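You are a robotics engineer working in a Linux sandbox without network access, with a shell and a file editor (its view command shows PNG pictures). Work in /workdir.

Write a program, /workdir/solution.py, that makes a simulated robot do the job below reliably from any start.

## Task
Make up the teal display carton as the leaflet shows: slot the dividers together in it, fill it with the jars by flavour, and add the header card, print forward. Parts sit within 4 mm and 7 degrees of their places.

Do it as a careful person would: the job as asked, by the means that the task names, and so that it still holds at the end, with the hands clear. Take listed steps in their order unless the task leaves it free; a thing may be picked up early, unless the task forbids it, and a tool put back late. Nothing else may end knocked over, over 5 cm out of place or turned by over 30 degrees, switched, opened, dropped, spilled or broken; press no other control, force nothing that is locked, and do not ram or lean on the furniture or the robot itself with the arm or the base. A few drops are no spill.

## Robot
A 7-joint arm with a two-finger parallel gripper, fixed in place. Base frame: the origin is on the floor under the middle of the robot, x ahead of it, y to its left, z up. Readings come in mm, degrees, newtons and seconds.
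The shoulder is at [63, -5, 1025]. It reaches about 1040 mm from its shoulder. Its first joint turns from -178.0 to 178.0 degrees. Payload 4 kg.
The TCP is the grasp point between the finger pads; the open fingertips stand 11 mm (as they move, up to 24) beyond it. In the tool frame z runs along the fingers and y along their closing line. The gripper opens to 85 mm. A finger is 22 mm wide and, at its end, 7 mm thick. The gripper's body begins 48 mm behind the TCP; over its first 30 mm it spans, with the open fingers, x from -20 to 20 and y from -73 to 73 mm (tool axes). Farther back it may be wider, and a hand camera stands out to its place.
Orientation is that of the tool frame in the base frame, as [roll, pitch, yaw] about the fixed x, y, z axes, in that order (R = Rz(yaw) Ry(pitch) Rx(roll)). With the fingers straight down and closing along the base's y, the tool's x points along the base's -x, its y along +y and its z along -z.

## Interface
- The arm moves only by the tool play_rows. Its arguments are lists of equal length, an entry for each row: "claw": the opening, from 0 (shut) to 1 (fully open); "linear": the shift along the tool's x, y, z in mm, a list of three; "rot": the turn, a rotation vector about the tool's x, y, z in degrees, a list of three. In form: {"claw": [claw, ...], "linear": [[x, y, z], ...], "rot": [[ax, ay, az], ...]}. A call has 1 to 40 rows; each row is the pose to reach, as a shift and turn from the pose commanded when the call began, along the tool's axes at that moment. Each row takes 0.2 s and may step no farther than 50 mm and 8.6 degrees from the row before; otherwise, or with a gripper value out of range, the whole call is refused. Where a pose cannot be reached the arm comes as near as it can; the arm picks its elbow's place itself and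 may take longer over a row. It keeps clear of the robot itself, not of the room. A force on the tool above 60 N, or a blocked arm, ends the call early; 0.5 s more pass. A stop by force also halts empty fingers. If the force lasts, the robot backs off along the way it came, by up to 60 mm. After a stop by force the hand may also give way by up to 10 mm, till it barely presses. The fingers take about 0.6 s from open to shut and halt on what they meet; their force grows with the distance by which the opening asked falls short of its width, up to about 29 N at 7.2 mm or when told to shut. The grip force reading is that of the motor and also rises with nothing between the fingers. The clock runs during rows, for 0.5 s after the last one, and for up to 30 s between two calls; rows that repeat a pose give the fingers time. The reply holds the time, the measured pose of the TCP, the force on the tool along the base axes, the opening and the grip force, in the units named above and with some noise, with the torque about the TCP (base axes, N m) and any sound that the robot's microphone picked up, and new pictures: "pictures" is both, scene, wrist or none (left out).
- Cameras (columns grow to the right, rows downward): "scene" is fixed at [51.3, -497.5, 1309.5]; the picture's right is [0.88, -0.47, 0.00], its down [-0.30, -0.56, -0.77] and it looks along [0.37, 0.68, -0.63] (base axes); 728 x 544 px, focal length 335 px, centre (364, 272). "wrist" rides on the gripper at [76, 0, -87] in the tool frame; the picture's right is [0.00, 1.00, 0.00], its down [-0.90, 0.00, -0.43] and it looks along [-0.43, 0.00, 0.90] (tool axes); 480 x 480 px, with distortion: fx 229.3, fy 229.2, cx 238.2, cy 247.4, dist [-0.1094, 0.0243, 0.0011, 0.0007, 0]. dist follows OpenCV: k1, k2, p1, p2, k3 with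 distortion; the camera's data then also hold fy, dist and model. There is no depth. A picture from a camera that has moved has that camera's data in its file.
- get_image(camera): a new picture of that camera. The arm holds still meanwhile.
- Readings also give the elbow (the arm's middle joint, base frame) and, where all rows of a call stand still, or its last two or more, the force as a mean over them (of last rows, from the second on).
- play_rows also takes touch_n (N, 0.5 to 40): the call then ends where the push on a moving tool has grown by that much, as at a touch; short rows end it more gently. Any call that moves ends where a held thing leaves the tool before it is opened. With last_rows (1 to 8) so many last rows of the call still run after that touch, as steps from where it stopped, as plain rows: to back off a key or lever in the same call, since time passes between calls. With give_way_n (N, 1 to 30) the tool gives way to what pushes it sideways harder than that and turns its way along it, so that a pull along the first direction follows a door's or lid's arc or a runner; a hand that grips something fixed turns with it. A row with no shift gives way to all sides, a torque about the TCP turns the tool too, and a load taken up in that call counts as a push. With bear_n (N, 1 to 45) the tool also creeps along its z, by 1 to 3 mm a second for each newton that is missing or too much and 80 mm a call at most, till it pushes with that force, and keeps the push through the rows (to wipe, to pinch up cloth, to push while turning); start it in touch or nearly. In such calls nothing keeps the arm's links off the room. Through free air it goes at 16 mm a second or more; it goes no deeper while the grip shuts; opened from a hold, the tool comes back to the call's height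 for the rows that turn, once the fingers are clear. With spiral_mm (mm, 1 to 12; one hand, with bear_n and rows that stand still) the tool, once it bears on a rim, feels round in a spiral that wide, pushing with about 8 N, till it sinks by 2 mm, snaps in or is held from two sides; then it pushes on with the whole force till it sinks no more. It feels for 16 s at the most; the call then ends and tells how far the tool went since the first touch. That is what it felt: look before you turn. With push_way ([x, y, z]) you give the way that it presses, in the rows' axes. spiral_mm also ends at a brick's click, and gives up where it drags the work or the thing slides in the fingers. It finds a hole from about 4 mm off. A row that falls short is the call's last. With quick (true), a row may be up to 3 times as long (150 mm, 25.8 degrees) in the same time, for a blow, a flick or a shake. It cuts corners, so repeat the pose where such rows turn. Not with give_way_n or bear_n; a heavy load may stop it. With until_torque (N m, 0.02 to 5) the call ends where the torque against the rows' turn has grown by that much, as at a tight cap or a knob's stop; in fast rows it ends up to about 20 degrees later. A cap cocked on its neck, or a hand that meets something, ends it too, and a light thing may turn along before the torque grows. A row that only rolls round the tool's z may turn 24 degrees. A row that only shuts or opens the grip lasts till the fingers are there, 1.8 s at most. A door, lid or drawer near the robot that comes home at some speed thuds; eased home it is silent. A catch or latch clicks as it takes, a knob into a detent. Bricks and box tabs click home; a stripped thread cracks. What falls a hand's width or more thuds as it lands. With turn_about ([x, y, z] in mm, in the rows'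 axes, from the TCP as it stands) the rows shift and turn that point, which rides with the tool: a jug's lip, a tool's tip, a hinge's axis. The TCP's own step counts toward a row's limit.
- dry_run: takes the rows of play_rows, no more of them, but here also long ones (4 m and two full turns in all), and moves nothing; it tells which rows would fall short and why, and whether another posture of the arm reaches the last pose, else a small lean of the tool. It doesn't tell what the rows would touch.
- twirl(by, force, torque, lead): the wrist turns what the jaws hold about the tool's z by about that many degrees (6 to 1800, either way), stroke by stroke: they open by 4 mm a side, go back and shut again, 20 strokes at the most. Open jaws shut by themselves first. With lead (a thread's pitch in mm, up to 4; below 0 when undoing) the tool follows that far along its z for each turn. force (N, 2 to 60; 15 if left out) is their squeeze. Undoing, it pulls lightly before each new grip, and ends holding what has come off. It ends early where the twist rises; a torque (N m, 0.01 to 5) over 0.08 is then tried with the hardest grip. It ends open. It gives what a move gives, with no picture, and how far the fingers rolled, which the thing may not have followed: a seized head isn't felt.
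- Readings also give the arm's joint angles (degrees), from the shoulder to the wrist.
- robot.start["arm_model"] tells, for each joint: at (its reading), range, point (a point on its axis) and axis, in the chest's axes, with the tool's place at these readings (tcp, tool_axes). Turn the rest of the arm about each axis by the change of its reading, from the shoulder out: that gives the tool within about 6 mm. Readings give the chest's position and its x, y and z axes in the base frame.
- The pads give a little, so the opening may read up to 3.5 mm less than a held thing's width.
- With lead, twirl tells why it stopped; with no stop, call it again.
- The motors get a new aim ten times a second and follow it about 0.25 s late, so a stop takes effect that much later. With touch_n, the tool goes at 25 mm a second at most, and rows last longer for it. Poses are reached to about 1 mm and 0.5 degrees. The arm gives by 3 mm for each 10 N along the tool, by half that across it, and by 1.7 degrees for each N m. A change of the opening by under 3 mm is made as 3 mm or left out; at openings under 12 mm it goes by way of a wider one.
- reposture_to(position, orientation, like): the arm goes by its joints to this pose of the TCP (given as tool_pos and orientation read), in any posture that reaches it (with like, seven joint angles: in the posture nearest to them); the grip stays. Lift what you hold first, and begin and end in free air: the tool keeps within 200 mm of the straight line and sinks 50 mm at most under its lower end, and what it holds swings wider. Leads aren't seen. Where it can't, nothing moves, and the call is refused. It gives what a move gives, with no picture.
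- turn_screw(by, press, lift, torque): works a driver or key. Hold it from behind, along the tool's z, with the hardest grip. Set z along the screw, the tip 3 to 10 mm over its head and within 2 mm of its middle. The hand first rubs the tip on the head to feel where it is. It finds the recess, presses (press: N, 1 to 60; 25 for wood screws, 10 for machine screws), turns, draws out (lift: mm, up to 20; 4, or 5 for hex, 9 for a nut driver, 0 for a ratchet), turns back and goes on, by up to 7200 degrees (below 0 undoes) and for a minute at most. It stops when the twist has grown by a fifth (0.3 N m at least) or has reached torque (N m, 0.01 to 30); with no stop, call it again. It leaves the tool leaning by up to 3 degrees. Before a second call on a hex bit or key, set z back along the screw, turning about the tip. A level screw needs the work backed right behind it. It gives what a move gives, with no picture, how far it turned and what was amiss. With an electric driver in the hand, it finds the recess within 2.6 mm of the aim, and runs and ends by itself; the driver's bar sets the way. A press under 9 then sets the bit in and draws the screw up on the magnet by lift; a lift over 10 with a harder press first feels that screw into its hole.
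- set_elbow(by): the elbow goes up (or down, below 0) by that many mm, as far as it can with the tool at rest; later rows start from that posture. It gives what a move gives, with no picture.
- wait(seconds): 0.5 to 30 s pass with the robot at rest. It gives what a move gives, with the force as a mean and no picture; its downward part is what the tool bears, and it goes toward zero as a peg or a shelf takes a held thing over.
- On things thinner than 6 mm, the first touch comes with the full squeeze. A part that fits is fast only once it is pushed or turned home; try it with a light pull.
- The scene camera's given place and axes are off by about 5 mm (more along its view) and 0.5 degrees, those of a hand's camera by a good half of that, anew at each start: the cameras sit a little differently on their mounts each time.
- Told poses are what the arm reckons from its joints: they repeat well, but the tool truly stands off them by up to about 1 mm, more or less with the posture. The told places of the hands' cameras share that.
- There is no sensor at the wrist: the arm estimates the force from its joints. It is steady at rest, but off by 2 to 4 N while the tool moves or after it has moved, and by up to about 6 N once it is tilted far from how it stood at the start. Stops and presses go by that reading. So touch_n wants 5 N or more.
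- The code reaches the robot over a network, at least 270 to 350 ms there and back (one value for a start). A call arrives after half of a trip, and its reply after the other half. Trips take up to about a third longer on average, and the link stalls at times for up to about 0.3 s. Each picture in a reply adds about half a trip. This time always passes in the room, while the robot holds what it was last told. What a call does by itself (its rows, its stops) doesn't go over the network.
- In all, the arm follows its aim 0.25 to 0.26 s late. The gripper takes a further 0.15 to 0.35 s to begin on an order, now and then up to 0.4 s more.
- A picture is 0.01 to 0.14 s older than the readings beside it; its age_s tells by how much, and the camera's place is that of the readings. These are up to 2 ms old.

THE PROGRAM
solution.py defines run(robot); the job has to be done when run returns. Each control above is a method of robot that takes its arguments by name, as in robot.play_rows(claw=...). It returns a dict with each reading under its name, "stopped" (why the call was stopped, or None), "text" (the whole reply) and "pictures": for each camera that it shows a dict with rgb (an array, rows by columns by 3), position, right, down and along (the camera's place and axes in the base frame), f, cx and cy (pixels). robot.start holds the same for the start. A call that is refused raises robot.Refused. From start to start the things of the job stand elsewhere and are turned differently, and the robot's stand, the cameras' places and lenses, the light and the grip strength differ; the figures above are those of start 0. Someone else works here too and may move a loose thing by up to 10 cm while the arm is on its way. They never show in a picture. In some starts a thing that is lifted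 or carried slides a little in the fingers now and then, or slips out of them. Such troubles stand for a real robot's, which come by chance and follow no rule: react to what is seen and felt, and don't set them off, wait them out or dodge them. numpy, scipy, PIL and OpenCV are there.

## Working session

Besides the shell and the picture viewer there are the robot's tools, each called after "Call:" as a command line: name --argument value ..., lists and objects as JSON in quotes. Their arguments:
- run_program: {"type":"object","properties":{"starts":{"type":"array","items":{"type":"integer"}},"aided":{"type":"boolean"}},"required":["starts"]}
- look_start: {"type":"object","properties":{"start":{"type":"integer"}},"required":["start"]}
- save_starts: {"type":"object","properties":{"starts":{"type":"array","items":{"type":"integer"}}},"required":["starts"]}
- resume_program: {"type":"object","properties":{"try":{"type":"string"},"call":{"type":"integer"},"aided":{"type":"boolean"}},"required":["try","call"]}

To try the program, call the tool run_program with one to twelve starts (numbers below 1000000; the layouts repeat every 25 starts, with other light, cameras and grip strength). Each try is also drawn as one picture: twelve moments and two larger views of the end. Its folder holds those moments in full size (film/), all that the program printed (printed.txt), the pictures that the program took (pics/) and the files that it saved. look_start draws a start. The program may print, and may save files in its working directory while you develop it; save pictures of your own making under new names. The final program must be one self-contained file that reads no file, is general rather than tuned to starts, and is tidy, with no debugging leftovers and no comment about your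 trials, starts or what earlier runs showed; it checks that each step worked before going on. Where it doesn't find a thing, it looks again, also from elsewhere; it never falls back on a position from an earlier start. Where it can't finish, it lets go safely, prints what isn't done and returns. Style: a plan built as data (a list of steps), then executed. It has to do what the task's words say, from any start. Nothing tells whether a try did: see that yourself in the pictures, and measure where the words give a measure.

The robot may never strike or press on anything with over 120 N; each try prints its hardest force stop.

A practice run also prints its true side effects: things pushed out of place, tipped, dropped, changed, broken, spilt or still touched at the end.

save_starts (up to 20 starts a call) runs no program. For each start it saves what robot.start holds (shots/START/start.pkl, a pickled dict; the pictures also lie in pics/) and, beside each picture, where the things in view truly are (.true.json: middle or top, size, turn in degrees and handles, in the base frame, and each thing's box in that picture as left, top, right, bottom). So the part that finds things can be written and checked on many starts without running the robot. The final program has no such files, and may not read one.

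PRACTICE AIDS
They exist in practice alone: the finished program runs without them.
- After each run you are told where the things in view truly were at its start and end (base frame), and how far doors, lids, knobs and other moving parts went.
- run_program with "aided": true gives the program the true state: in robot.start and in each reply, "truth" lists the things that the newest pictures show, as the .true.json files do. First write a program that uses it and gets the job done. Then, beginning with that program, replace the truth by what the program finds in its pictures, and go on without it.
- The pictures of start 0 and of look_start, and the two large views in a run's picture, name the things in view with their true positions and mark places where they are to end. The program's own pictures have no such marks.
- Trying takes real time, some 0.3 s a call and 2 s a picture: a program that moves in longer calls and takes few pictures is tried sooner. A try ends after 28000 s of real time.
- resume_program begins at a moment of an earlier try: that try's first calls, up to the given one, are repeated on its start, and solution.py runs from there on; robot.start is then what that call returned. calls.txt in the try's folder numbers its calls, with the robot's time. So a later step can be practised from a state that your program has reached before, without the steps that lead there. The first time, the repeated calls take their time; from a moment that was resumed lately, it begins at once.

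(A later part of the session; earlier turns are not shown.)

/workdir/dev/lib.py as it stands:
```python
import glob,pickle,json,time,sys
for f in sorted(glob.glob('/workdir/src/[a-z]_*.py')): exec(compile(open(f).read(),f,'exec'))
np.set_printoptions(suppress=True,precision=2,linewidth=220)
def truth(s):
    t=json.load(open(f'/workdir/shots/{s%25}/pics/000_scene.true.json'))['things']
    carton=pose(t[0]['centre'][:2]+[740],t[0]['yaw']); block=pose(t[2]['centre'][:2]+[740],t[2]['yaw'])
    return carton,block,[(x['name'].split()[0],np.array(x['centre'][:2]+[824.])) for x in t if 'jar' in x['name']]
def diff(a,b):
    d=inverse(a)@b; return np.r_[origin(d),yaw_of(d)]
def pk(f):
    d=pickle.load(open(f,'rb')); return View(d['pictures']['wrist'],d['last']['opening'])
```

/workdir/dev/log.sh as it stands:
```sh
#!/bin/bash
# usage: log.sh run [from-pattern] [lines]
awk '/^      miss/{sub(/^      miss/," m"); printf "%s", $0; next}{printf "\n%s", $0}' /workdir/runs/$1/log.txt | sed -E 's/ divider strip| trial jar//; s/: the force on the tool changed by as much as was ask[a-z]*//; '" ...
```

Call:
run_program --starts '[17,18,106,107,108,109,110,111,112,113,121,124]' --aided true

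```text
start 17: the program ran to its end; ended at 783 s after 194 calls; force stops 0; side effects: none; picture: runs/019_start17/film.png
truly, at the start (base frame, mm): display carton middle [596.0, -23.0, 767.0], turned -124.0 degrees; brown divider strip middle [712.0, 197.0, 771.0], turned -144.0 degrees; white divider strip middle [760.0, 130.0, 771.0], turned -144.0 degrees; brown divider strip middle [736.0, 164.0, 771.0], turned -144.0 degrees; white divider strip middle [784.0, 97.0, 771.0], turned -144.0 degrees; header card middle [807.0, 65.0, 821.0], turned -144.0 degrees; orange trial jar middle [701.0, 339.0, 782.0], turned 130.0 degrees; orange trial jar middle [488.0, 97.0, 782.0], turned -46.0 degrees; orange trial jar middle [467.0, -132.0, 782.0], turned -44.0 degrees; lemon trial jar middle [520.0, 175.0, 782.0], turned 163.0 degrees; lemon trial jar middle [417.0, -78.0, 782.0], turned -65.0 degrees; lemon trial jar middle [488.0, -227.0, 782.0], turned -78.0 degrees; guava trial jar middle [616.0, 205.0, 782.0], turned -54.0 degrees; guava trial jar middle [430.0, 43.0, 782.0], turned -61.0 degrees; guava trial jar middle [314.0, -52.0, 782.0], turned 153.0 degrees
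truly, at the end (base frame, mm): display carton middle [601.0, -20.0, 767.0], turned -124.0 degrees; brown divider strip middle [621.0, -35.0, 769.0], turned -124.0 degrees; white divider strip middle [614.0, 5.0, 769.0], turned 145.0 degrees; brown divider strip middle [574.0, -2.0, 769.0], turned -124.0 degrees; white divider strip middle [582.0, -42.0, 769.0], turned 146.0 degrees; header card middle [671.0, -69.0, 819.0], turned -124.0 degrees; orange trial jar middle [676.0, -3.0, 786.0], turned 104.0 degrees; orange trial jar middle [630.0, 30.0, 786.0], turned -3.0 degrees; orange trial jar middle [584.0, 63.0, 786.0], turned 25.0 degrees; lemon trial jar middle [642.0, -51.0, 786.0], turned 119.0 degrees; lemon trial jar middle [549.0, 13.0, 786.0], turned -109.0 degrees; lemon trial jar middle [598.0, -18.0, 786.0], turned 3.0 degrees; guava trial jar middle [611.0, -98.0, 786.0], turned -44.0 degrees; guava trial jar middle [565.0, -66.0, 786.0], turned -130.0 degrees; guava trial jar middle [518.0, -32.0, 786.0], turned 1.0 degrees; drink mix display leaflet middle [739.0, -227.0, 873.0], turned -134.0 degrees
Could not slot in the front brown divider: the brown card did not go in
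Could not put the guava jar in the front row: the guava jar is not where it was
Could not add the header card, print forward: the header card sits askew in the fingers
The display is made up.

start 18: the program ran to its end; ended at 698 s after 176 calls; force stops 0; side effects: none; picture: runs/019_start18/film.png
truly, at the start (base frame, mm): display carton middle [634.0, -240.0, 767.0], turned -147.0 degrees; brown divider strip middle [743.0, 46.0, 771.0], turned -149.0 degrees; white divider strip middle [786.0, -24.0, 771.0], turned -149.0 degrees; brown divider strip middle [765.0, 11.0, 771.0], turned -149.0 degrees; white divider strip middle [807.0, -59.0, 771.0], turned -149.0 degrees; header card middle [828.0, -92.0, 821.0], turned -149.0 degrees; orange trial jar middle [721.0, 159.0, 782.0], turned -55.0 degrees; orange trial jar middle [512.0, -63.0, 782.0], turned -56.0 degrees; orange trial jar middle [461.0, -291.0, 782.0], turned 153.0 degrees; lemon trial jar middle [565.0, -1.0, 782.0], turned -62.0 degrees; lemon trial jar middle [357.0, -261.0, 782.0], turned -43.0 degrees; lemon trial jar middle [492.0, -380.0, 782.0], turned -39.0 degrees; guava trial jar middle [639.0, 46.0, 782.0], turned 28.0 degrees; guava trial jar middle [448.0, -119.0, 782.0], turned 9.0 degrees; guava trial jar middle [414.0, -219.0, 782.0], turned -49.0 degrees; slotted block middle [787.0, -26.0, 751.0], turned -149.0 degrees
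truly, at the end (base frame, mm): display carton middle [641.0, -244.0, 767.0], turned -145.0 degrees; brown divider strip middle [654.0, -265.0, 769.0], turned -145.0 degrees; white divider strip middle [662.0, -225.0, 769.0], turned 125.0 degrees; brown divider strip middle [622.0, -218.0, 769.0], turned -145.0 degrees; white divider strip middle [615.0, -258.0, 769.0], turned 125.0 degrees; header card middle [689.0, -315.0, 819.0], turned -146.0 degrees; orange trial jar middle [717.0, -255.0, 786.0], turned -80.0 degrees; orange trial jar middle [653.0, -162.0, 786.0], turned -113.0 degrees; orange trial jar middle [685.0, -209.0, 786.0], turned -155.0 degrees; lemon trial jar middle [640.0, -242.0, 786.0], turned -109.0 degrees; lemon trial jar middle [606.0, -194.0, 786.0], turned 57.0 degrees; lemon trial jar middle [671.0, -289.0, 786.0], turned 3.0 degrees; guava trial jar middle [623.0, -321.0, 786.0], turned 16.0 degrees; guava trial jar middle [559.0, -226.0, 786.0], turned 78.0 degrees; guava trial jar middle [591.0, -273.0, 786.0], turned -89.0 degrees; drink mix display leaflet middle [895.0, -341.0, 873.0], turned -128.0 degrees
Could not put the guava jar in the back row: the guava jar is not where it was
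The display is made up.

start 106: the program ran to its end; ended at 720 s after 181 calls; force stops 0; side effects: none; picture: runs/019_start106/film.png
truly, at the start (base frame, mm): display carton middle [607.0, -184.0, 767.0], turned 56.0 degrees; brown divider strip middle [700.0, 26.0, 771.0], turned -107.0 degrees; white divider strip middle [779.0, 3.0, 771.0], turned -107.0 degrees; brown divider strip middle [740.0, 14.0, 771.0], turned -107.0 degrees; white divider strip middle [818.0, -9.0, 771.0], turned -107.0 degrees; header card middle [856.0, -20.0, 821.0], turned -107.0 degrees; orange trial jar middle [707.0, 184.0, 782.0], turned 41.0 degrees; orange trial jar middle [466.0, -27.0, 782.0], turned -58.0 degrees; orange trial jar middle [422.0, -274.0, 782.0], turned 173.0 degrees; lemon trial jar middle [514.0, 38.0, 782.0], turned -142.0 degrees; lemon trial jar middle [295.0, -220.0, 782.0], turned 66.0 degrees; lemon trial jar middle [504.0, -349.0, 782.0], turned -147.0 degrees; guava trial jar middle [592.0, 104.0, 782.0], turned 103.0 degrees; guava trial jar middle [437.0, -119.0, 782.0], turned -57.0 degrees; guava trial jar middle [336.0, -153.0, 782.0], turned -35.0 degrees; slotted block middle [782.0, 2.0, 751.0], turned -107.0 degrees
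truly, at the end (base frame, mm): display carton middle [610.0, -183.0, 767.0], turned 56.0 degrees; brown divider strip middle [589.0, -170.0, 769.0], turned -124.0 degrees; white divider strip middle [597.0, -209.0, 769.0], turned 146.0 degrees; brown divider strip middle [637.0, -201.0, 769.0], turned -124.0 degrees; white divider strip middle [628.0, -162.0, 769.0], turned 147.0 degrees; header card middle [539.0, -135.0, 819.0], turned 56.0 degrees; orange trial jar middle [534.0, -200.0, 786.0], turned -28.0 degrees; orange trial jar middle [629.0, -263.0, 786.0], turned -145.0 degrees; orange trial jar middle [583.0, -233.0, 786.0], turned -123.0 degrees; lemon trial jar middle [614.0, -185.0, 786.0], turned 169.0 degrees; lemon trial jar middle [661.0, -216.0, 786.0], turned -153.0 degrees; lemon trial jar middle [566.0, -153.0, 786.0], turned -91.0 degrees; guava trial jar middle [597.0, -106.0, 786.0], turned 112.0 degrees; guava trial jar middle [644.0, -138.0, 786.0], turned -95.0 degrees; guava trial jar middle [693.0, -168.0, 786.0], turned -84.0 degrees; drink mix display leaflet middle [859.0, -259.0, 873.0], turned -138.0 degrees
Could not put the lemon jar in the back row: the lemon jar is not where it was
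The display is made up.

start 107: the program ran to its end; ended at 198 s after 45 calls; force stops 0; side effects: none; picture: runs/019_start107/film.png
truly, at the start (base frame, mm): display carton middle [716.0, -69.0, 767.0], turned 179.0 degrees; brown divider strip middle [619.0, 152.0, 771.0], turned -91.0 degrees; white divider strip middle [701.0, 151.0, 771.0], turned -91.0 degrees; brown divider strip middle [660.0, 152.0, 771.0], turned -91.0 degrees; white divider strip middle [742.0, 151.0, 771.0], turned -91.0 degrees; header card middle [781.0, 150.0, 821.0], turned -91.0 degrees; orange trial jar middle [592.0, 331.0, 782.0], turned 126.0 degrees; orange trial jar middle [505.0, -43.0, 782.0], turned 93.0 degrees; orange trial jar middle [630.0, -210.0, 782.0], turned 15.0 degrees; lemon trial jar middle [507.0, 45.0, 782.0], turned -23.0 degrees; lemon trial jar middle [527.0, -241.0, 782.0], turned 102.0 degrees; lemon trial jar middle [760.0, -222.0, 782.0], turned 10.0 degrees; guava trial jar middle [549.0, 161.0, 782.0], turned 13.0 degrees; guava trial jar middle [452.0, -116.0, 782.0], turned 105.0 degrees; guava trial jar middle [443.0, -208.0, 782.0], turned 176.0 degrees; slotted block middle [704.0, 151.0, 751.0], turned -91.0 degrees
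truly, at the end (base frame, mm): display carton middle [724.0, -70.0, 767.0], turned -179.0 degrees; brown divider strip middle [573.0, -96.0, 773.0], turned -174.0 degrees; white divider strip middle [700.0, 151.0, 771.0], turned -91.0 degrees; brown divider strip middle [659.0, 152.0, 771.0], turned -91.0 degrees; white divider strip middle [741.0, 151.0, 771.0], turned -91.0 degrees; header card middle [780.0, 150.0, 821.0], turned -91.0 degrees; orange trial jar middle [592.0, 331.0, 782.0], turned 126.0 degrees; orange trial jar middle [505.0, -43.0, 782.0], turned 93.0 degrees; orange trial jar middle [630.0, -210.0, 782.0], turned 15.0 degrees; lemon trial jar middle [507.0, 45.0, 782.0], turned -23.0 degrees; lemon trial jar middle [527.0, -241.0, 782.0], turned 102.0 degrees; lemon trial jar middle [760.0, -222.0, 782.0], turned 10.0 degrees; guava trial jar middle [549.0, 161.0, 782.0], turned 13.0 degrees; guava trial jar middle [452.0, -116.0, 782.0], turned 105.0 degrees; guava trial jar middle [443.0, -208.0, 782.0], turned 176.0 degrees; slotted block middle [703.0, 151.0, 751.0], turned -91.0 degrees
Could not slot in the back brown divider: the brown card did not go in
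Could not slot in the back brown divider: the brown card did not go in
Could not slot in the back brown divider: the place for the brown card is out of reach
Could not slot in the back brown divider: the place for the brown card is out of reach
Could not slot in the back brown divider: the place for the brown card is out of reach
Could not slot in the back brown divider: the place for the brown card is out of reach
Could not slot in the back brown divider: the place for the brown card is out of reach
Not done: slot in the back brown divider; slot in the front brown divider; bring the header within reach; slot in the left white divider; set the header aside to make room for the hand; slot in the right white divider; put the orange jar in the back row; put the lemon jar in the back row; put the guava jar in the back row; put the orange jar in the middle row; put the lemon jar in the middle row; put the guava jar in the middle row; put the orange jar in the front row; put the lemon jar in the front row; put the guava jar in the front row; check the jars; bring the header's slot within reach; add the header card, print forward; put the carton back; check the display

start 108: the program ran to its end; ended at 785 s after 200 calls; force stops 0; side effects: none; picture: runs/019_start108/film.png
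truly, at the start (base frame, mm): display carton middle [446.0, 536.0, 767.0], turned -33.0 degrees; brown divider strip middle [204.0, 643.0, 771.0], turned -56.0 degrees; white divider strip middle [272.0, 688.0, 771.0], turned -56.0 degrees; brown divider strip middle [238.0, 665.0, 771.0], turned -56.0 degrees; white divider strip middle [306.0, 711.0, 771.0], turned -56.0 degrees; header card middle [339.0, 732.0, 821.0], turned -56.0 degrees; orange trial jar middle [69.0, 676.0, 782.0], turned -24.0 degrees; orange trial jar middle [290.0, 380.0, 782.0], turned 30.0 degrees; orange trial jar middle [565.0, 356.0, 782.0], turned 45.0 degrees; lemon trial jar middle [222.0, 432.0, 782.0], turned 43.0 degrees; lemon trial jar middle [483.0, 311.0, 782.0], turned 13.0 degrees; lemon trial jar middle [621.0, 444.0, 782.0], turned -5.0 degrees; guava trial jar middle [162.0, 562.0, 782.0], turned 25.0 degrees; guava trial jar middle [385.0, 291.0, 782.0], turned 51.0 degrees; guava trial jar middle [440.0, 210.0, 782.0], turned 157.0 degrees
truly, at the end (base frame, mm): display carton middle [449.0, 533.0, 767.0], turned -35.0 degrees; brown divider strip middle [463.0, 553.0, 769.0], turned -35.0 degrees; white divider strip middle [423.0, 546.0, 769.0], turned -125.0 degrees; brown divider strip middle [430.0, 506.0, 769.0], turned 145.0 degrees; white divider strip middle [470.0, 514.0, 769.0], turned -125.0 degrees; header card middle [499.0, 604.0, 819.0], turned -35.0 degrees; orange trial jar middle [433.0, 610.0, 786.0], turned -59.0 degrees; orange trial jar middle [367.0, 514.0, 786.0], turned -25.0 degrees; orange trial jar middle [401.0, 562.0, 786.0], turned 61.0 degrees; lemon trial jar middle [415.0, 481.0, 786.0], turned 123.0 degrees; lemon trial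 jar middle [448.0, 532.0, 786.0], turned 55.0 degrees; lemon trial jar middle [480.0, 578.0, 786.0], turned -43.0 degrees; guava trial jar middle [526.0, 545.0, 786.0], turned -82.0 degrees; guava trial jar middle [495.0, 497.0, 786.0], turned 51.0 degrees; guava trial jar middle [462.0, 450.0, 786.0], turned -72.0 degrees; drink mix display leaflet middle [618.0, 718.0, 873.0], turned -49.0 degrees
Could not slot in the back brown divider: the brown card did not go in
The display is made up.

start 109: the program ran to its end; ended at 684 s after 176 calls; force stops 0; side effects: none; picture: runs/019_start109/film.png
truly, at the start (base frame, mm): display carton middle [614.0, -152.0, 767.0], turned -138.0 degrees; brown divider strip middle [692.0, 67.0, 771.0], turned -119.0 degrees; white divider strip middle [764.0, 28.0, 771.0], turned -119.0 degrees; brown divider strip middle [728.0, 47.0, 771.0], turned -119.0 degrees; white divider strip middle [800.0, 8.0, 771.0], turned -119.0 degrees; header card middle [834.0, -11.0, 821.0], turned -119.0 degrees; orange trial jar middle [692.0, 183.0, 782.0], turned -4.0 degrees; orange trial jar middle [454.0, -30.0, 782.0], turned 35.0 degrees; orange trial jar middle [493.0, -309.0, 782.0], turned 42.0 degrees; lemon trial jar middle [551.0, -5.0, 782.0], turned -29.0 degrees; lemon trial jar middle [391.0, -238.0, 782.0], turned 145.0 degrees; lemon trial jar middle [661.0, -325.0, 782.0], turned -137.0 degrees; guava trial jar middle [586.0, 70.0, 782.0], turned -36.0 degrees; guava trial jar middle [370.0, -123.0, 782.0], turned 20.0 degrees; guava trial jar middle [314.0, -196.0, 782.0], turned 155.0 degrees
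truly, at the end (base frame, mm): display carton middle [624.0, -150.0, 767.0], turned -138.0 degrees; brown divider strip middle [640.0, -169.0, 769.0], turned -138.0 degrees; white divider strip middle [643.0, -129.0, 769.0], turned 132.0 degrees; brown divider strip middle [603.0, -126.0, 769.0], turned -138.0 degrees; white divider strip middle [600.0, -166.0, 769.0], turned 132.0 degrees; header card middle [680.0, -215.0, 819.0], turned -139.0 degrees; orange trial jar middle [702.0, -153.0, 786.0], turned -34.0 degrees; orange trial jar middle [626.0, -67.0, 786.0], turned -36.0 degrees; orange trial jar middle [663.0, -110.0, 786.0], turned 81.0 degrees; lemon trial jar middle [622.0, -148.0, 786.0], turned 8.0 degrees; lemon trial jar middle [582.0, -105.0, 786.0], turned -119.0 degrees; lemon trial jar middle [659.0, -190.0, 786.0], turned -102.0 degrees; guava trial jar middle [617.0, -228.0, 786.0], turned -22.0 degrees; guava trial jar middle [579.0, -185.0, 786.0], turned -43.0 degrees; guava trial jar middle [541.0, -142.0, 786.0], turned 101.0 degrees; drink mix display leaflet middle [863.0, -335.0, 873.0], turned -135.0 degrees
Could not slot in the back brown divider: the brown card has slipped out of the fingers
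The display is made up.

start 110: the program ran to its end; ended at 833 s after 199 calls; force stops 0; side effects: none; picture: runs/019_start110/film.png
truly, at the start (base frame, mm): display carton middle [604.0, -209.0, 767.0], turned 142.0 degrees; brown divider strip middle [764.0, 81.0, 771.0], turned -160.0 degrees; white divider strip middle [791.0, 3.0, 771.0], turned -160.0 degrees; brown divider strip middle [777.0, 42.0, 771.0], turned -160.0 degrees; white divider strip middle [805.0, -35.0, 771.0], turned -160.0 degrees; header card middle [818.0, -72.0, 821.0], turned -160.0 degrees; orange trial jar middle [619.0, 161.0, 782.0], turned -122.0 degrees; orange trial jar middle [483.0, -50.0, 782.0], turned 53.0 degrees; orange trial jar middle [475.0, -348.0, 782.0], turned 113.0 degrees; lemon trial jar middle [517.0, 14.0, 782.0], turned -42.0 degrees; lemon trial jar middle [403.0, -242.0, 782.0], turned 179.0 degrees; lemon trial jar middle [579.0, -393.0, 782.0], turned 137.0 degrees; guava trial jar middle [575.0, 84.0, 782.0], turned -36.0 degrees; guava trial jar middle [409.0, -114.0, 782.0], turned -52.0 degrees; guava trial jar middle [323.0, -130.0, 782.0], turned 139.0 degrees
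truly, at the end (base frame, mm): display carton middle [620.0, -215.0, 767.0], turned 143.0 degrees; brown divider strip middle [606.0, -235.0, 769.0], turned 143.0 degrees; white divider strip middle [645.0, -230.0, 769.0], turned -127.0 degrees; brown divider strip middle [640.0, -190.0, 769.0], turned 143.0 degrees; white divider strip middle [600.0, -195.0, 769.0], turned -127.0 degrees; header card middle [567.0, -284.0, 819.0], turned 142.0 degrees; orange trial jar middle [669.0, -247.0, 786.0], turned -128.0 degrees; orange trial jar middle [704.0, -201.0, 786.0], turned 17.0 degrees; orange trial jar middle [633.0, -293.0, 786.0], turned 124.0 degrees; lemon trial jar middle [623.0, -213.0, 786.0], turned -174.0 degrees; lemon trial jar middle [657.0, -167.0, 786.0], turned -164.0 degrees; lemon trial jar middle [589.0, -258.0, 786.0], turned 154.0 degrees; guava trial jar middle [544.0, -224.0, 786.0], turned -81.0 degrees; guava trial jar middle [578.0, -179.0, 786.0], turned -45.0 degrees; guava trial jar middle [612.0, -133.0, 786.0], turned 176.0 degrees; drink mix display leaflet middle [875.0, -309.0, 873.0], turned -130.0 degrees
Could not slot in the back brown divider: the brown card did not go in
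Could not slot in the back brown divider: the brown card did not go in
Could not slot in the front brown divider: the brown card did not go in
The display is made up.

start 111: the program ran to its end; ended at 901 s after 224 calls; force stops 0; side effects: none; picture: runs/019_start111/film.png
truly, at the start (base frame, mm): display carton middle [609.0, -184.0, 767.0], turned -138.0 degrees; brown divider strip middle [734.0, 3.0, 771.0], turned -144.0 degrees; white divider strip middle [782.0, -64.0, 771.0], turned -144.0 degrees; brown divider strip middle [758.0, -30.0, 771.0], turned -144.0 degrees; white divider strip middle [806.0, -97.0, 771.0], turned -144.0 degrees; header card middle [829.0, -129.0, 821.0], turned -144.0 degrees; orange trial jar middle [759.0, 116.0, 782.0], turned -62.0 degrees; orange trial jar middle [488.0, -42.0, 782.0], turned -50.0 degrees; orange trial jar middle [456.0, -329.0, 782.0], turned -43.0 degrees; lemon trial jar middle [526.0, 37.0, 782.0], turned -32.0 degrees; lemon trial jar middle [394.0, -281.0, 782.0], turned -67.0 degrees; lemon trial jar middle [535.0, -393.0, 782.0], turned 2.0 degrees; guava trial jar middle [637.0, 43.0, 782.0], turned -22.0 degrees; guava trial jar middle [350.0, -96.0, 782.0], turned -156.0 degrees; guava trial jar middle [306.0, -231.0, 782.0], turned 169.0 degrees; slotted block middle [784.0, -66.0, 751.0], turned -144.0 degrees
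truly, at the end (base frame, mm): display carton middle [616.0, -183.0, 767.0], turned -139.0 degrees; brown divider strip middle [631.0, -202.0, 769.0], turned -139.0 degrees; white divider strip middle [634.0, -162.0, 769.0], turned 131.0 degrees; brown divider strip middle [594.0, -158.0, 769.0], turned -139.0 degrees; white divider strip middle [592.0, -199.0, 769.0], turned 130.0 degrees; header card middle [672.0, -249.0, 819.0], turned -139.0 degrees; orange trial jar middle [693.0, -187.0, 786.0], turned -91.0 degrees; orange trial jar middle [619.0, -100.0, 786.0], turned -118.0 degrees; orange trial jar middle [658.0, -143.0, 786.0], turned -36.0 degrees; lemon trial jar middle [576.0, -138.0, 786.0], turned 177.0 degrees; lemon trial jar middle [613.0, -181.0, 786.0], turned 28.0 degrees; lemon trial jar middle [650.0, -223.0, 786.0], turned 45.0 degrees; guava trial jar middle [607.0, -262.0, 786.0], turned -19.0 degrees; guava trial jar middle [532.0, -175.0, 786.0], turned 130.0 degrees; guava trial jar middle [569.0, -219.0, 786.0], turned 126.0 degrees; drink mix display leaflet middle [857.0, -337.0, 873.0], turned -141.0 degrees
Could not put the lemon jar in the middle row: the lemon jar has slipped out of the fingers
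Could not put the orange jar in the front row: the orange jar has slipped out of the fingers
Could not put the orange jar in the front row: the lemon jar has slipped out of the fingers
The display is made up.

start 112: the program ran to its end; ended at 705 s after 178 calls; force stops 0; side effects: none; picture: runs/019_start112/film.png
truly, at the start (base frame, mm): display carton middle [607.0, -102.0, 767.0], turned -47.0 degrees; brown divider strip middle [715.0, 89.0, 771.0], turned -109.0 degrees; white divider strip middle [793.0, 63.0, 771.0], turned -109.0 degrees; brown divider strip middle [754.0, 76.0, 771.0], turned -109.0 degrees; white divider strip middle [832.0, 49.0, 771.0], turned -109.0 degrees; header card middle [869.0, 37.0, 821.0], turned -109.0 degrees; orange trial jar middle [695.0, 257.0, 782.0], turned 149.0 degrees; orange trial jar middle [498.0, 6.0, 782.0], turned -50.0 degrees; orange trial jar middle [507.0, -217.0, 782.0], turned 179.0 degrees; lemon trial jar middle [549.0, 65.0, 782.0], turned -52.0 degrees; lemon trial jar middle [416.0, -163.0, 782.0], turned -60.0 degrees; lemon trial jar middle [565.0, -387.0, 782.0], turned 155.0 degrees; guava trial jar middle [592.0, 133.0, 782.0], turned -62.0 degrees; guava trial jar middle [438.0, -58.0, 782.0], turned -83.0 degrees; guava trial jar middle [355.0, -108.0, 782.0], turned 76.0 degrees
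truly, at the end (base frame, mm): display carton middle [618.0, -107.0, 767.0], turned -47.0 degrees; brown divider strip middle [636.0, -90.0, 769.0], turned 132.0 degrees; white divider strip middle [596.0, -88.0, 769.0], turned -138.0 degrees; brown divider strip middle [594.0, -128.0, 769.0], turned 132.0 degrees; white divider strip middle [634.0, -130.0, 769.0], turned -138.0 degrees; header card middle [681.0, -48.0, 819.0], turned -48.0 degrees; orange trial jar middle [618.0, -29.0, 786.0], turned 126.0 degrees; orange trial jar middle [534.0, -105.0, 786.0], turned -82.0 degrees; orange trial jar middle [576.0, -67.0, 786.0], turned -109.0 degrees; lemon trial jar middle [616.0, -109.0, 786.0], turned -105.0 degrees; lemon trial jar middle [572.0, -148.0, 786.0], turned 27.0 degrees; lemon trial jar middle [657.0, -71.0, 786.0], turned -176.0 degrees; guava trial jar middle [696.0, -113.0, 786.0], turned -83.0 degrees; guava trial jar middle [654.0, -152.0, 786.0], turned -146.0 degrees; guava trial jar middle [611.0, -189.0, 786.0], turned -177.0 degrees; drink mix display leaflet middle [849.0, -254.0, 873.0], turned -137.0 degrees
The display is made up.

start 113: the program ran to its end; ended at 835 s after 196 calls; force stops 0; side effects: none; picture: runs/019_start113/film.png
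truly, at the start (base frame, mm): display carton middle [673.0, -154.0, 767.0], turned -135.0 degrees; brown divider strip middle [757.0, 122.0, 771.0], turned -159.0 degrees; white divider strip middle [787.0, 46.0, 771.0], turned -159.0 degrees; brown divider strip middle [772.0, 84.0, 771.0], turned -159.0 degrees; white divider strip middle [802.0, 8.0, 771.0], turned -159.0 degrees; header card middle [816.0, -29.0, 821.0], turned -159.0 degrees; orange trial jar middle [748.0, 240.0, 782.0], turned -135.0 degrees; orange trial jar middle [531.0, -25.0, 782.0], turned -56.0 degrees; orange trial jar middle [488.0, -273.0, 782.0], turned 171.0 degrees; lemon trial jar middle [574.0, 41.0, 782.0], turned 24.0 degrees; lemon trial jar middle [409.0, -195.0, 782.0], turned -77.0 degrees; lemon trial jar middle [596.0, -301.0, 782.0], turned -5.0 degrees; guava trial jar middle [626.0, 151.0, 782.0], turned -126.0 degrees; guava trial jar middle [460.0, -134.0, 782.0], turned -43.0 degrees; guava trial jar middle [353.0, -121.0, 782.0], turned -64.0 degrees
truly, at the end (base frame, mm): display carton middle [682.0, -154.0, 767.0], turned -137.0 degrees; brown divider strip middle [699.0, -172.0, 769.0], turned -137.0 degrees; white divider strip middle [700.0, -132.0, 769.0], turned 133.0 degrees; brown divider strip middle [660.0, -131.0, 769.0], turned -137.0 degrees; white divider strip middle [659.0, -171.0, 769.0], turned 133.0 degrees; header card middle [741.0, -216.0, 819.0], turned -137.0 degrees; orange trial jar middle [720.0, -112.0, 786.0], turned -163.0 degrees; orange trial jar middle [683.0, -71.0, 786.0], turned -105.0 degrees; orange trial jar middle [760.0, -153.0, 786.0], turned -138.0 degrees; lemon trial jar middle [680.0, -152.0, 786.0],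 turned 43.0 degrees; lemon trial jar middle [641.0, -111.0, 786.0], turned -118.0 degrees; lemon trial jar middle [719.0, -194.0, 786.0], turned 30.0 degrees; guava trial jar middle [678.0, -233.0, 786.0], turned -130.0 degrees; guava trial jar middle [639.0, -191.0, 786.0], turned -84.0 degrees; guava trial jar middle [600.0, -149.0, 786.0], turned 45.0 degrees; drink mix display leaflet middle [812.0, -360.0, 873.0], turned -143.0 degrees
Could not slot in the front brown divider: the brown card did not go in
Could not slot in the front brown divider: the brown card did not go in
The display is made up.

start 121: the program ran to its end; ended at 309 s after 74 calls; force stops 0; side effects: none; picture: runs/019_start121/film.png
truly, at the start (base frame, mm): display carton middle [585.0, -176.0, 767.0], turned -138.0 degrees; brown divider strip middle [703.0, 105.0, 771.0], turned -149.0 degrees; white divider strip middle [744.0, 34.0, 771.0], turned -149.0 degrees; brown divider strip middle [724.0, 69.0, 771.0], turned -149.0 degrees; white divider strip middle [765.0, -1.0, 771.0], turned -149.0 degrees; header card middle [785.0, -35.0, 821.0], turned -149.0 degrees; orange trial jar middle [633.0, 175.0, 782.0], turned -57.0 degrees; orange trial jar middle [466.0, -27.0, 782.0], turned -159.0 degrees; orange trial jar middle [442.0, -281.0, 782.0], turned 102.0 degrees; lemon trial jar middle [543.0, 23.0, 782.0], turned -41.0 degrees; lemon trial jar middle [389.0, -187.0, 782.0], turned -68.0 degrees; lemon trial jar middle [503.0, -351.0, 782.0], turned 103.0 degrees; guava trial jar middle [509.0, 110.0, 782.0], turned 159.0 degrees; guava trial jar middle [423.0, -99.0, 782.0], turned -111.0 degrees; guava trial jar middle [280.0, -183.0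, 782.0], turned 54.0 degrees
truly, at the end (base frame, mm): display carton middle [591.0, -173.0, 767.0], turned -138.0 degrees; brown divider strip middle [702.0, 104.0, 771.0], turned -149.0 degrees; white divider strip middle [746.0, 35.0, 771.0], turned -149.0 degrees; brown divider strip middle [725.0, 71.0, 771.0], turned -149.0 degrees; white divider strip middle [767.0, -1.0, 771.0], turned -149.0 degrees; header card middle [786.0, -32.0, 821.0], turned -149.0 degrees; orange trial jar middle [633.0, 175.0, 782.0], turned -57.0 degrees; orange trial jar middle [466.0, -27.0, 782.0], turned -159.0 degrees; orange trial jar middle [442.0, -281.0, 782.0], turned 102.0 degrees; lemon trial jar middle [543.0, 23.0, 782.0], turned -41.0 degrees; lemon trial jar middle [389.0, -187.0, 782.0], turned -68.0 degrees; lemon trial jar middle [503.0, -351.0, 782.0], turned 103.0 degrees; guava trial jar middle [509.0, 110.0, 782.0], turned 159.0 degrees; guava trial jar middle [423.0, -99.0, 782.0], turned -111.0 degrees; guava trial jar middle [280.0, -183.0, 782.0], turned 54.0 degrees; slotted block middle [748.0, 33.0, 751.0], turned -149.0 degrees
Could not slot in the back brown divider: the brown card did not go in
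Could not slot in the back brown divider: the brown card sits askew in the fingers
Could not slot in the back brown divider: the brown card sits askew in the fingers
Could not slot in the back brown divider: the brown card sits askew in the fingers
Could not slot in the back brown divider: the brown card sits askew in the fingers
Could not slot in the back brown divider: the brown card sits askew in the fingers
Could not slot in the back brown divider: the brown card sits askew in the fingers
Not done: slot in the back brown divider; slot in the front brown divider; bring the header within reach; slot in the left white divider; set the header aside to make room for the hand; slot in the right white divider; put the orange jar in the back row; put the lemon jar in the back row; put the guava jar in the back row; put the orange jar in the middle row; put the lemon jar in the middle row; put the guava jar in the middle row; put the orange jar in the front row; put the lemon jar in the front row; put the guava jar in the front row; check the jars; bring the header's slot within reach; add the header card, print forward; put the carton back; check the display

start 124: the program ran to its end; ended at 199 s after 47 calls; force stops 0; side effects: none; picture: runs/019_start124/film.png
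truly, at the start (base frame, mm): display carton middle [560.0, -170.0, 767.0], turned -48.0 degrees; brown divider strip middle [711.0, 53.0, 771.0], turned -157.0 degrees; white divider strip middle [743.0, -22.0, 771.0], turned -157.0 degrees; brown divider strip middle [727.0, 15.0, 771.0], turned -157.0 degrees; white divider strip middle [760.0, -60.0, 771.0], turned -157.0 degrees; header card middle [775.0, -96.0, 821.0], turned -157.0 degrees; orange trial jar middle [679.0, 144.0, 782.0], turned -10.0 degrees; orange trial jar middle [442.0, -81.0, 782.0], turned -49.0 degrees; orange trial jar middle [421.0, -352.0, 782.0], turned -17.0 degrees; lemon trial jar middle [489.0, -20.0, 782.0], turned 164.0 degrees; lemon trial jar middle [408.0, -247.0, 782.0], turned 39.0 degrees; lemon trial jar middle [513.0, -418.0, 782.0], turned -54.0 degrees; guava trial jar middle [584.0, 83.0, 782.0], turned -11.0 degrees; guava trial jar middle [382.0, -139.0, 782.0], turned -56.0 degrees; guava trial jar middle [325.0, -207.0, 782.0], turned -24.0 degrees
truly, at the end (base frame, mm): display carton middle [564.0, -173.0, 767.0], turned -48.0 degrees; brown divider strip middle [419.0, -110.0, 796.0], turned 162.0 degrees; white divider strip middle [743.0, -23.0, 771.0], turned -157.0 degrees; brown divider strip middle [727.0, 15.0, 771.0], turned -157.0 degrees; white divider strip middle [760.0, -60.0, 771.0], turned -157.0 degrees; header card middle [775.0, -95.0, 821.0], turned -157.0 degrees; orange trial jar middle [679.0, 144.0, 782.0], turned -10.0 degrees; orange trial jar middle [442.0, -81.0, 782.0], turned -49.0 degrees; orange trial jar middle [421.0, -352.0, 782.0], turned -17.0 degrees; lemon trial jar middle [489.0, -20.0, 782.0], turned 164.0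 degrees; lemon trial jar middle [408.0, -247.0, 782.0], turned 39.0 degrees; lemon trial jar middle [513.0, -418.0, 782.0], turned -54.0 degrees; guava trial jar middle [584.0, 83.0, 782.0], turned -11.0 degrees; guava trial jar middle [382.0, -139.0, 782.0], turned -56.0 degrees; guava trial jar middle [325.0, -207.0, 782.0], turned -24.0 degrees
Could not slot in the back brown divider: the brown card did not go in
Could not slot in the back brown divider: the brown card did not go in
Could not slot in the back brown divider: the place for the brown card is out of reach
Could not slot in the back brown divider: the place for the brown card is out of reach
Could not slot in the back brown divider: the place for the brown card is out of reach
Could not slot in the back brown divider: the place for the brown card is out of reach
Could not slot in the back brown divider: the place for the brown card is out of reach
Not done: slot in the back brown divider; slot in the front brown divider; bring the header within reach; slot in the left white divider; set the header aside to make room for the hand; slot in the right white divider; put the orange jar in the back row; put the lemon jar in the back row; put the guava jar in the back row; put the orange jar in the middle row; put the lemon jar in the middle row; put the guava jar in the middle row; put the orange jar in the front row; put the lemon jar in the front row; put the guava jar in the front row; check the jars; bring the header's slot within reach; add the header card, print forward; put the carton back; check the display
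```

```bash
cd /workdir/dev && python3 w1.py 019; cd ..; W=150 dev/log.sh 019_start121 "slot in the back brown" 90 | grep -v fit_carton
```

```text
019_start106 ok  [-0.2, 0.2] [0.78 1.34] carton moved [-2.3  0. ] 0.0
019_start106 ok  [-0.6, 0.2] [1.3  1.45] carton moved [-2.5 -0.1] 0.1
019_start107 JAM [-0.7, 3.9] [0.99 0.28] carton moved [ 0.  -0.1] -359.1
019_start107 JAM [-1.0, 5.3] [0.89 1.06] carton moved [-0.  -0.4] 0.7
019_start108 JAM1 [(24, 5.5)]
019_start108 ok  [1.3, 1.5] [0.7  1.54] carton moved [-2.4 -0.1] -0.1
019_start108 ok  [-0.8, 0.1] [0.75 1.04] carton moved [-3.   0.3] 0.4
019_start109 ok  [-2.5, -0.2] [0.55 1.82] carton moved [-3.1 -0.3] -0.2
019_start110 JAM [0.8, 4.1] [ 0.91 -0.06] carton moved [-4.8 -0.5] 0.9
019_start110 JAM [0.0, 2.7] [ 0.19 -0.09] carton moved [0.1 0.2] 0.2
019_start110 ok  [-0.2, -0.4] [-0.68  0.94] carton moved [-2.9  0.6] 0.0
019_start110 JAM1 [(61, 4.2)]
019_start110 ok  [-1.7, 0.2] [0.92 1.58] carton moved [-2.7 -0.4] -0.5
019_start111 ok  [-1.0, -0.8] [0.35 1.37] carton moved [-2.4 -0.8] -0.1
019_start111 ok  [-3.0, -2.0] [-0.53  0.78] carton moved [-2.4  0.4] -0.2
019_start112 ok  [-0.7, -1.1] [1.17 1.33] carton moved [-4.9  0.6] -0.1
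019_start112 ok  [0.3, -0.7] [0.65 1.04] carton moved [-3.8  0.5] 0.2
019_start113 ok  [-1.5, 0.3] [0.48 1.5 ] carton moved [-2.3 -0.5] 0.0
019_start113 JAM [2.1, 2.7] [0.58 0.64] carton moved [ 2.2 -0.2] -1.5
019_start113 JAM [-2.2, 1.9] [ 0.5  -0.13] carton moved [ 2.6 -0.6] -1.3
019_start113 ok  [-2.2, -0.6] [-0.16  1.45] carton moved [-1.4 -0. ] -0.1
019_start121 JAM [0.0, 7.4] [ 1.03 -0.67] carton moved [1.6 1.8] 0.0
019_start124 JAM [-0.1, 7.3] [ 0.35 -0.14] carton moved [ 0.8 -1.1] 0.0
019_start124 JAM [0.3, 4.0] [0.29 0.27] carton moved [ 0.1 -0.1] -0.1
019_start17 ok  [0.3, 1.0] [-0.06  0.64] carton moved [-2.1 -0.2] -0.1
019_start17 JAM [-0.9, -1.0] [0.49 0.73] carton moved [-2.6 -0.1] -0.1
019_start17 ok  [-1.6, 1.0] [0.29 0.53] carton moved [-2.  -0.3] 0.1
019_start18 ok  [-0.4, 0.3] [1.02 1.65] carton moved [-2.6 -0.3] 0.4
019_start18 ok  [-0.9, 0.1] [1.13 1.92] carton moved [-2.3 -0.3] 0.2
===== slot in the back brown divider
  #14 play_ 14 P t48 [613.1 155.7 879.5] F [-1.7 1.2 -0.1] op 14.80   m [-0.6 -0.09 0.1] [-0.12 0.12 -0.04]
sight_block <743.9 34.2 739.7|-149.0 -0.0 0.0> moved <0.9 0.6 0.0|0.2 -0.0 0.0> [0.79 0.76 1 1 1] [-0.05 -0.08 0.12 0.07 -0.17] [0.25 0.14 -0.18 -0.38
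  #15 play_ 15 P t52 [701.3 104.5 834] F [0.5 -1.2 -0.2] op 14.80   m [-0.4 0.03 0.34] [-0.05 0.2 0.1]
sight_block <744.7 33.5 739.7|-149.7 -0.0 0.0> moved <-0.3 1.0 0.0|-0.7 -0.0 0.0> [0.37 0.49 0.67 0.79 1] [-0.19 0.31 0.22 -0.18 -1.24] [0.25 0.09 -0.
  #16 play_ 13 T t56 [702.7 104.5 792] F [-0.5 -0.6 1.8] op 14.80   m [-0.53 0.27 -0.66] [-0.05 0.2 0.33]
  #17 play_ 2  t58 [703 105.1 792.6] F [-0.7 -0.2 1.6] op 2.80  
      TRUE brown (703.0, 105.0, 771.0) -150.00 0 m [0.14 0.58 0.07] [-0.04 0.06 -0.24]
grasp brown card 2.80
  #18 play_ 5  t60 [703.6 104.2 824.9] F [-1.3 -1.3 -2] op 2.80  
      TRUE brown (703.0, 104.0, 803.0) -150.00 0
      TRUE white (744.0, 34.0, 771.0) -150.00 0
      TRUE brown (724.0, 69.0, 771.0) -150.00 0
      TRUE white (765.0, -1.0, 771.0) -150.00 0
      TRUE header card (785.0, -35.0, 821.0) -150.00 2 m [0.09 -0.27 0.24] [-0 -0.1 -0.07]
  #19 play_ 23 P t65 [602 -194.9 862.2] F [-0.8 -1.2 0.9] op 2.80  
      TRUE brown (602.0, -196.0, 840.0) -138.00 0 m [0.05 0.32 -0.4] [0.1 0.1 -0.3]
HELD brown <601.9 -194.9 840.3|-138.2 0.1 -0.1>
sight_carton <584.3 -176.8 739.7|-138.0 -0.0 0.0> moved <0.9 -1.1 0.0|-0.1 -0.0 0.0> 0.97
  #20 play_ 19 T t70 [597.8 -192.1 840.9] F [-0.7 0.9 3.1] op 2.80 stopped in row 19 
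      TRUE brown (597.0, -193.0, 819.0) -138.00 0 m [-0.26 -0.37 10.3] [0.1 -0 0.27]
squared 0.30
  #21 play_ 3 P t71 [597.4 -191.9 850.2] F [0.7 0 -0.1] op 2.80  
      TRUE brown (597.0, -193.0, 828.0) -138.00 0 m [-0.16 0.42 -0.7] [-0.1 0.1 -0]
fit_card 0.52 0.07 [32] [32]
sight_carton <584.4 -176.9 739.7|-137.9 -0.0 0.0> moved <0.0 0.1 0.0|0.0 -0.0 0.0> 0.95
  #22 play_ 40 T t80 [602.7 -195.2 844.4] F [-0.4 -0.9 -1.3] op 2.80  
      TRUE display carton (586.0, -176.0, 767.0) -138.00 0
      TRUE brown (601.0, -197.0, 823.0) -138.00 4 m [0.43 -0.16 -1.1] [0.11 -0.02 -0.1]
  #23 play_ 38 TP t89 [604.6 -190.3 839.9] F [-1.3 -2.6 0.9] op 2.80  
      TRUE display carton (591.0, -173.0, 767.0) -138.00 0
      TRUE brown (603.0, -192.0, 818.0) -138.00 4 m [0.08 0.5 -0.4] [0.11 -0.02 -0.1]
fed 0.00
sight_carton <584.4 -179.3 739.7|-137.9 -0.0 0.0> moved <1.6 1.7 0.0|-0.0 -0.0 0.0> 0.58
  #24 play_ 40 T t98 [603.6 -192.8 837.7] F [0.5 -1.6 2.1] op 2.80  
      TRUE display carton (591.0, -172.0, 767.0) -138.00 0
      TRUE brown (603.0, -194.0, 816.0) -139.00 2 m [-0.15 -0.11 0.35] [-0.39 0.27 -0.1]
  #25 play_ 29 T t105 [604.6 -193.1 835.6] F [0.9 0.6 8.3] op 2.80  
      TRUE display carton (592.0, -172.0, 767.0) -138.00 0
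      TRUE brown (604.0, -194.0, 814.0) -138.00 3 m [2.34 0.18 3.7] [-0.1 0.5 -0.09]
fed 7.40
slot_in short 44.70
  #26 play_ 3  t106 [603 -194.9 859.1] F [-0.7 -0.6 -1.1] op 2.80  
      TRUE brown (603.0, -196.0, 837.0) -138.00 2 m [-2.35 -0.26 -3.83] [0.2 -0.9 -0]
PRINT Could not slot in the back brown divider: the brown card did not go in
  #27 play_ 23 P t112 [703.1 105.2 829.5] F [-0.6 -1.6 1.6] op 2.80  
      TRUE brown (703.0, 105.0, 808.0) -150.00 3 m [0.14 0.32 -1.4] [-0 0.1 0.1]
HELD brown <703.3 104.7 807.3|-149.6 0.1 -0.0>
  #28 play_ 19 T t116 [707.4 99.8 810.4] F [-0.5 -0.6 3] op 2.80 stopped in row 18 
      TRUE brown (707.0, 100.0, 789.0) -149.00 2 m [1.11 -0.51 11.5] [-0.1 -0.3 0.2]
squared 1.50
  #29 play_ 3 P t118 [705.8 99.1 819.5] F [0.1 -0.5 -1.5] op 2.80  
      TRUE brown (705.0, 99.0, 798.0) -150.00 3 m [-1.74 0.21 -0.89] [-0.1 0.4 0]
fit_card 0.27 0.15 [16] [32]
  #30 play_ 23 P t123 [598.6 -196.9 866] F [0.1 -1 0.6] op 2.80  
      TRUE brown (598.0, -198.0, 844.0) -138.00 3 m [-1.27 1.37 1.6] [-0.1 0.4 -0.29]
HELD brown <598.8 -197.4 842.3|-138.2 0.4 0.1>
sight_carton <584.2 -178.8 739.7|-137.8 -0.0 0.0> moved <-0.2 -0.5 0.0|0.2 -0.0 0.0> 0.84
  #31 play_ 20 T t128 [596 -192.9 835.8] F [-1 -0.3 6.6] op 2.80  
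      TRUE brown (595.0, -194.0, 814.0) -138.00 3 m [-0.78 1.08 3.4] [-0.1 0.9 -0.16]
squared -6.60
  #32 play_ 4 P t130 [596.1 -192.6 849.6] F [-0.7 -1.2 -1.2] op 2.80  
      TRUE brown (596.0, -194.0, 828.0) -138.00 3 m [-0.34 1.02 -0.09] [0.02 0.22 0.07]
PRINT Could not slot in the back brown divider: the brown card sits askew in the fingers
  #33 play_ 22 P t135 [702.7 104.8 832.8] F [-0.1 -1.8 -0.2] op 2.80  
      TRUE brown (702.0, 105.0, 811.0) -150.00 3 m [-0.41 0.18 0.4] [0.1 0.1 0.1]
HELD brown <702.9 104.4 809.1|-149.6 0.1 -0.1>
  #34 play_ 20 T t140 [706.1 100 810.4] F [-0.6 -1.8 1.7] op 2.80 stopped in row 20 
      TRUE brown (706.0, 100.0, 789.0) -150.00 2 m [0.09 0.32 10] [-0.1 -0.3 0.2]
squared 0.00
  #35 play_ 3 P t142 [705.8 99.5 819.4] F [-1 0.5 -0.4] op 2.80   m [-0.52 -0.28 -1] [-0.1 0.4 -0.5]
fit_card -0.05 0.13 [16] [32]
  #36 play_ 23 P t147 [599.1 -196.1 864.5] F [-0.2 -1.3 1.3] op 2.80  
      TRUE brown (599.0, -197.0, 843.0) -138.00 3 m [-0.63 1.13 0.1] [0.2 0.2 -0.46]
HELD brown <599.3 -196.5 840.8|-138.2 0.2 -0.2>
sight_carton <584.3 -179.0 739.7|-137.7 -0.0 0.0> moved <0.1 0.2 0.0|0.0 -0.0 0.0> 0.83
  #37 play_ 20 T t152 [597 -193 835.8] F [-0.2 0.4 7.2] op 2.80  
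      TRUE brown (596.0, -194.0, 814.0) -138.00 3 m [-0.07 0.56 3.4] [0.1 0.9 -0.2]
squared -6.60
  #38 play_ 4 P t154 [596.2 -193.2 849.4] F [0.4 -1.5 -0.5] op 2.80   m [-0.77 0.84 -0.29] [0.18 0.02 0.04]
```

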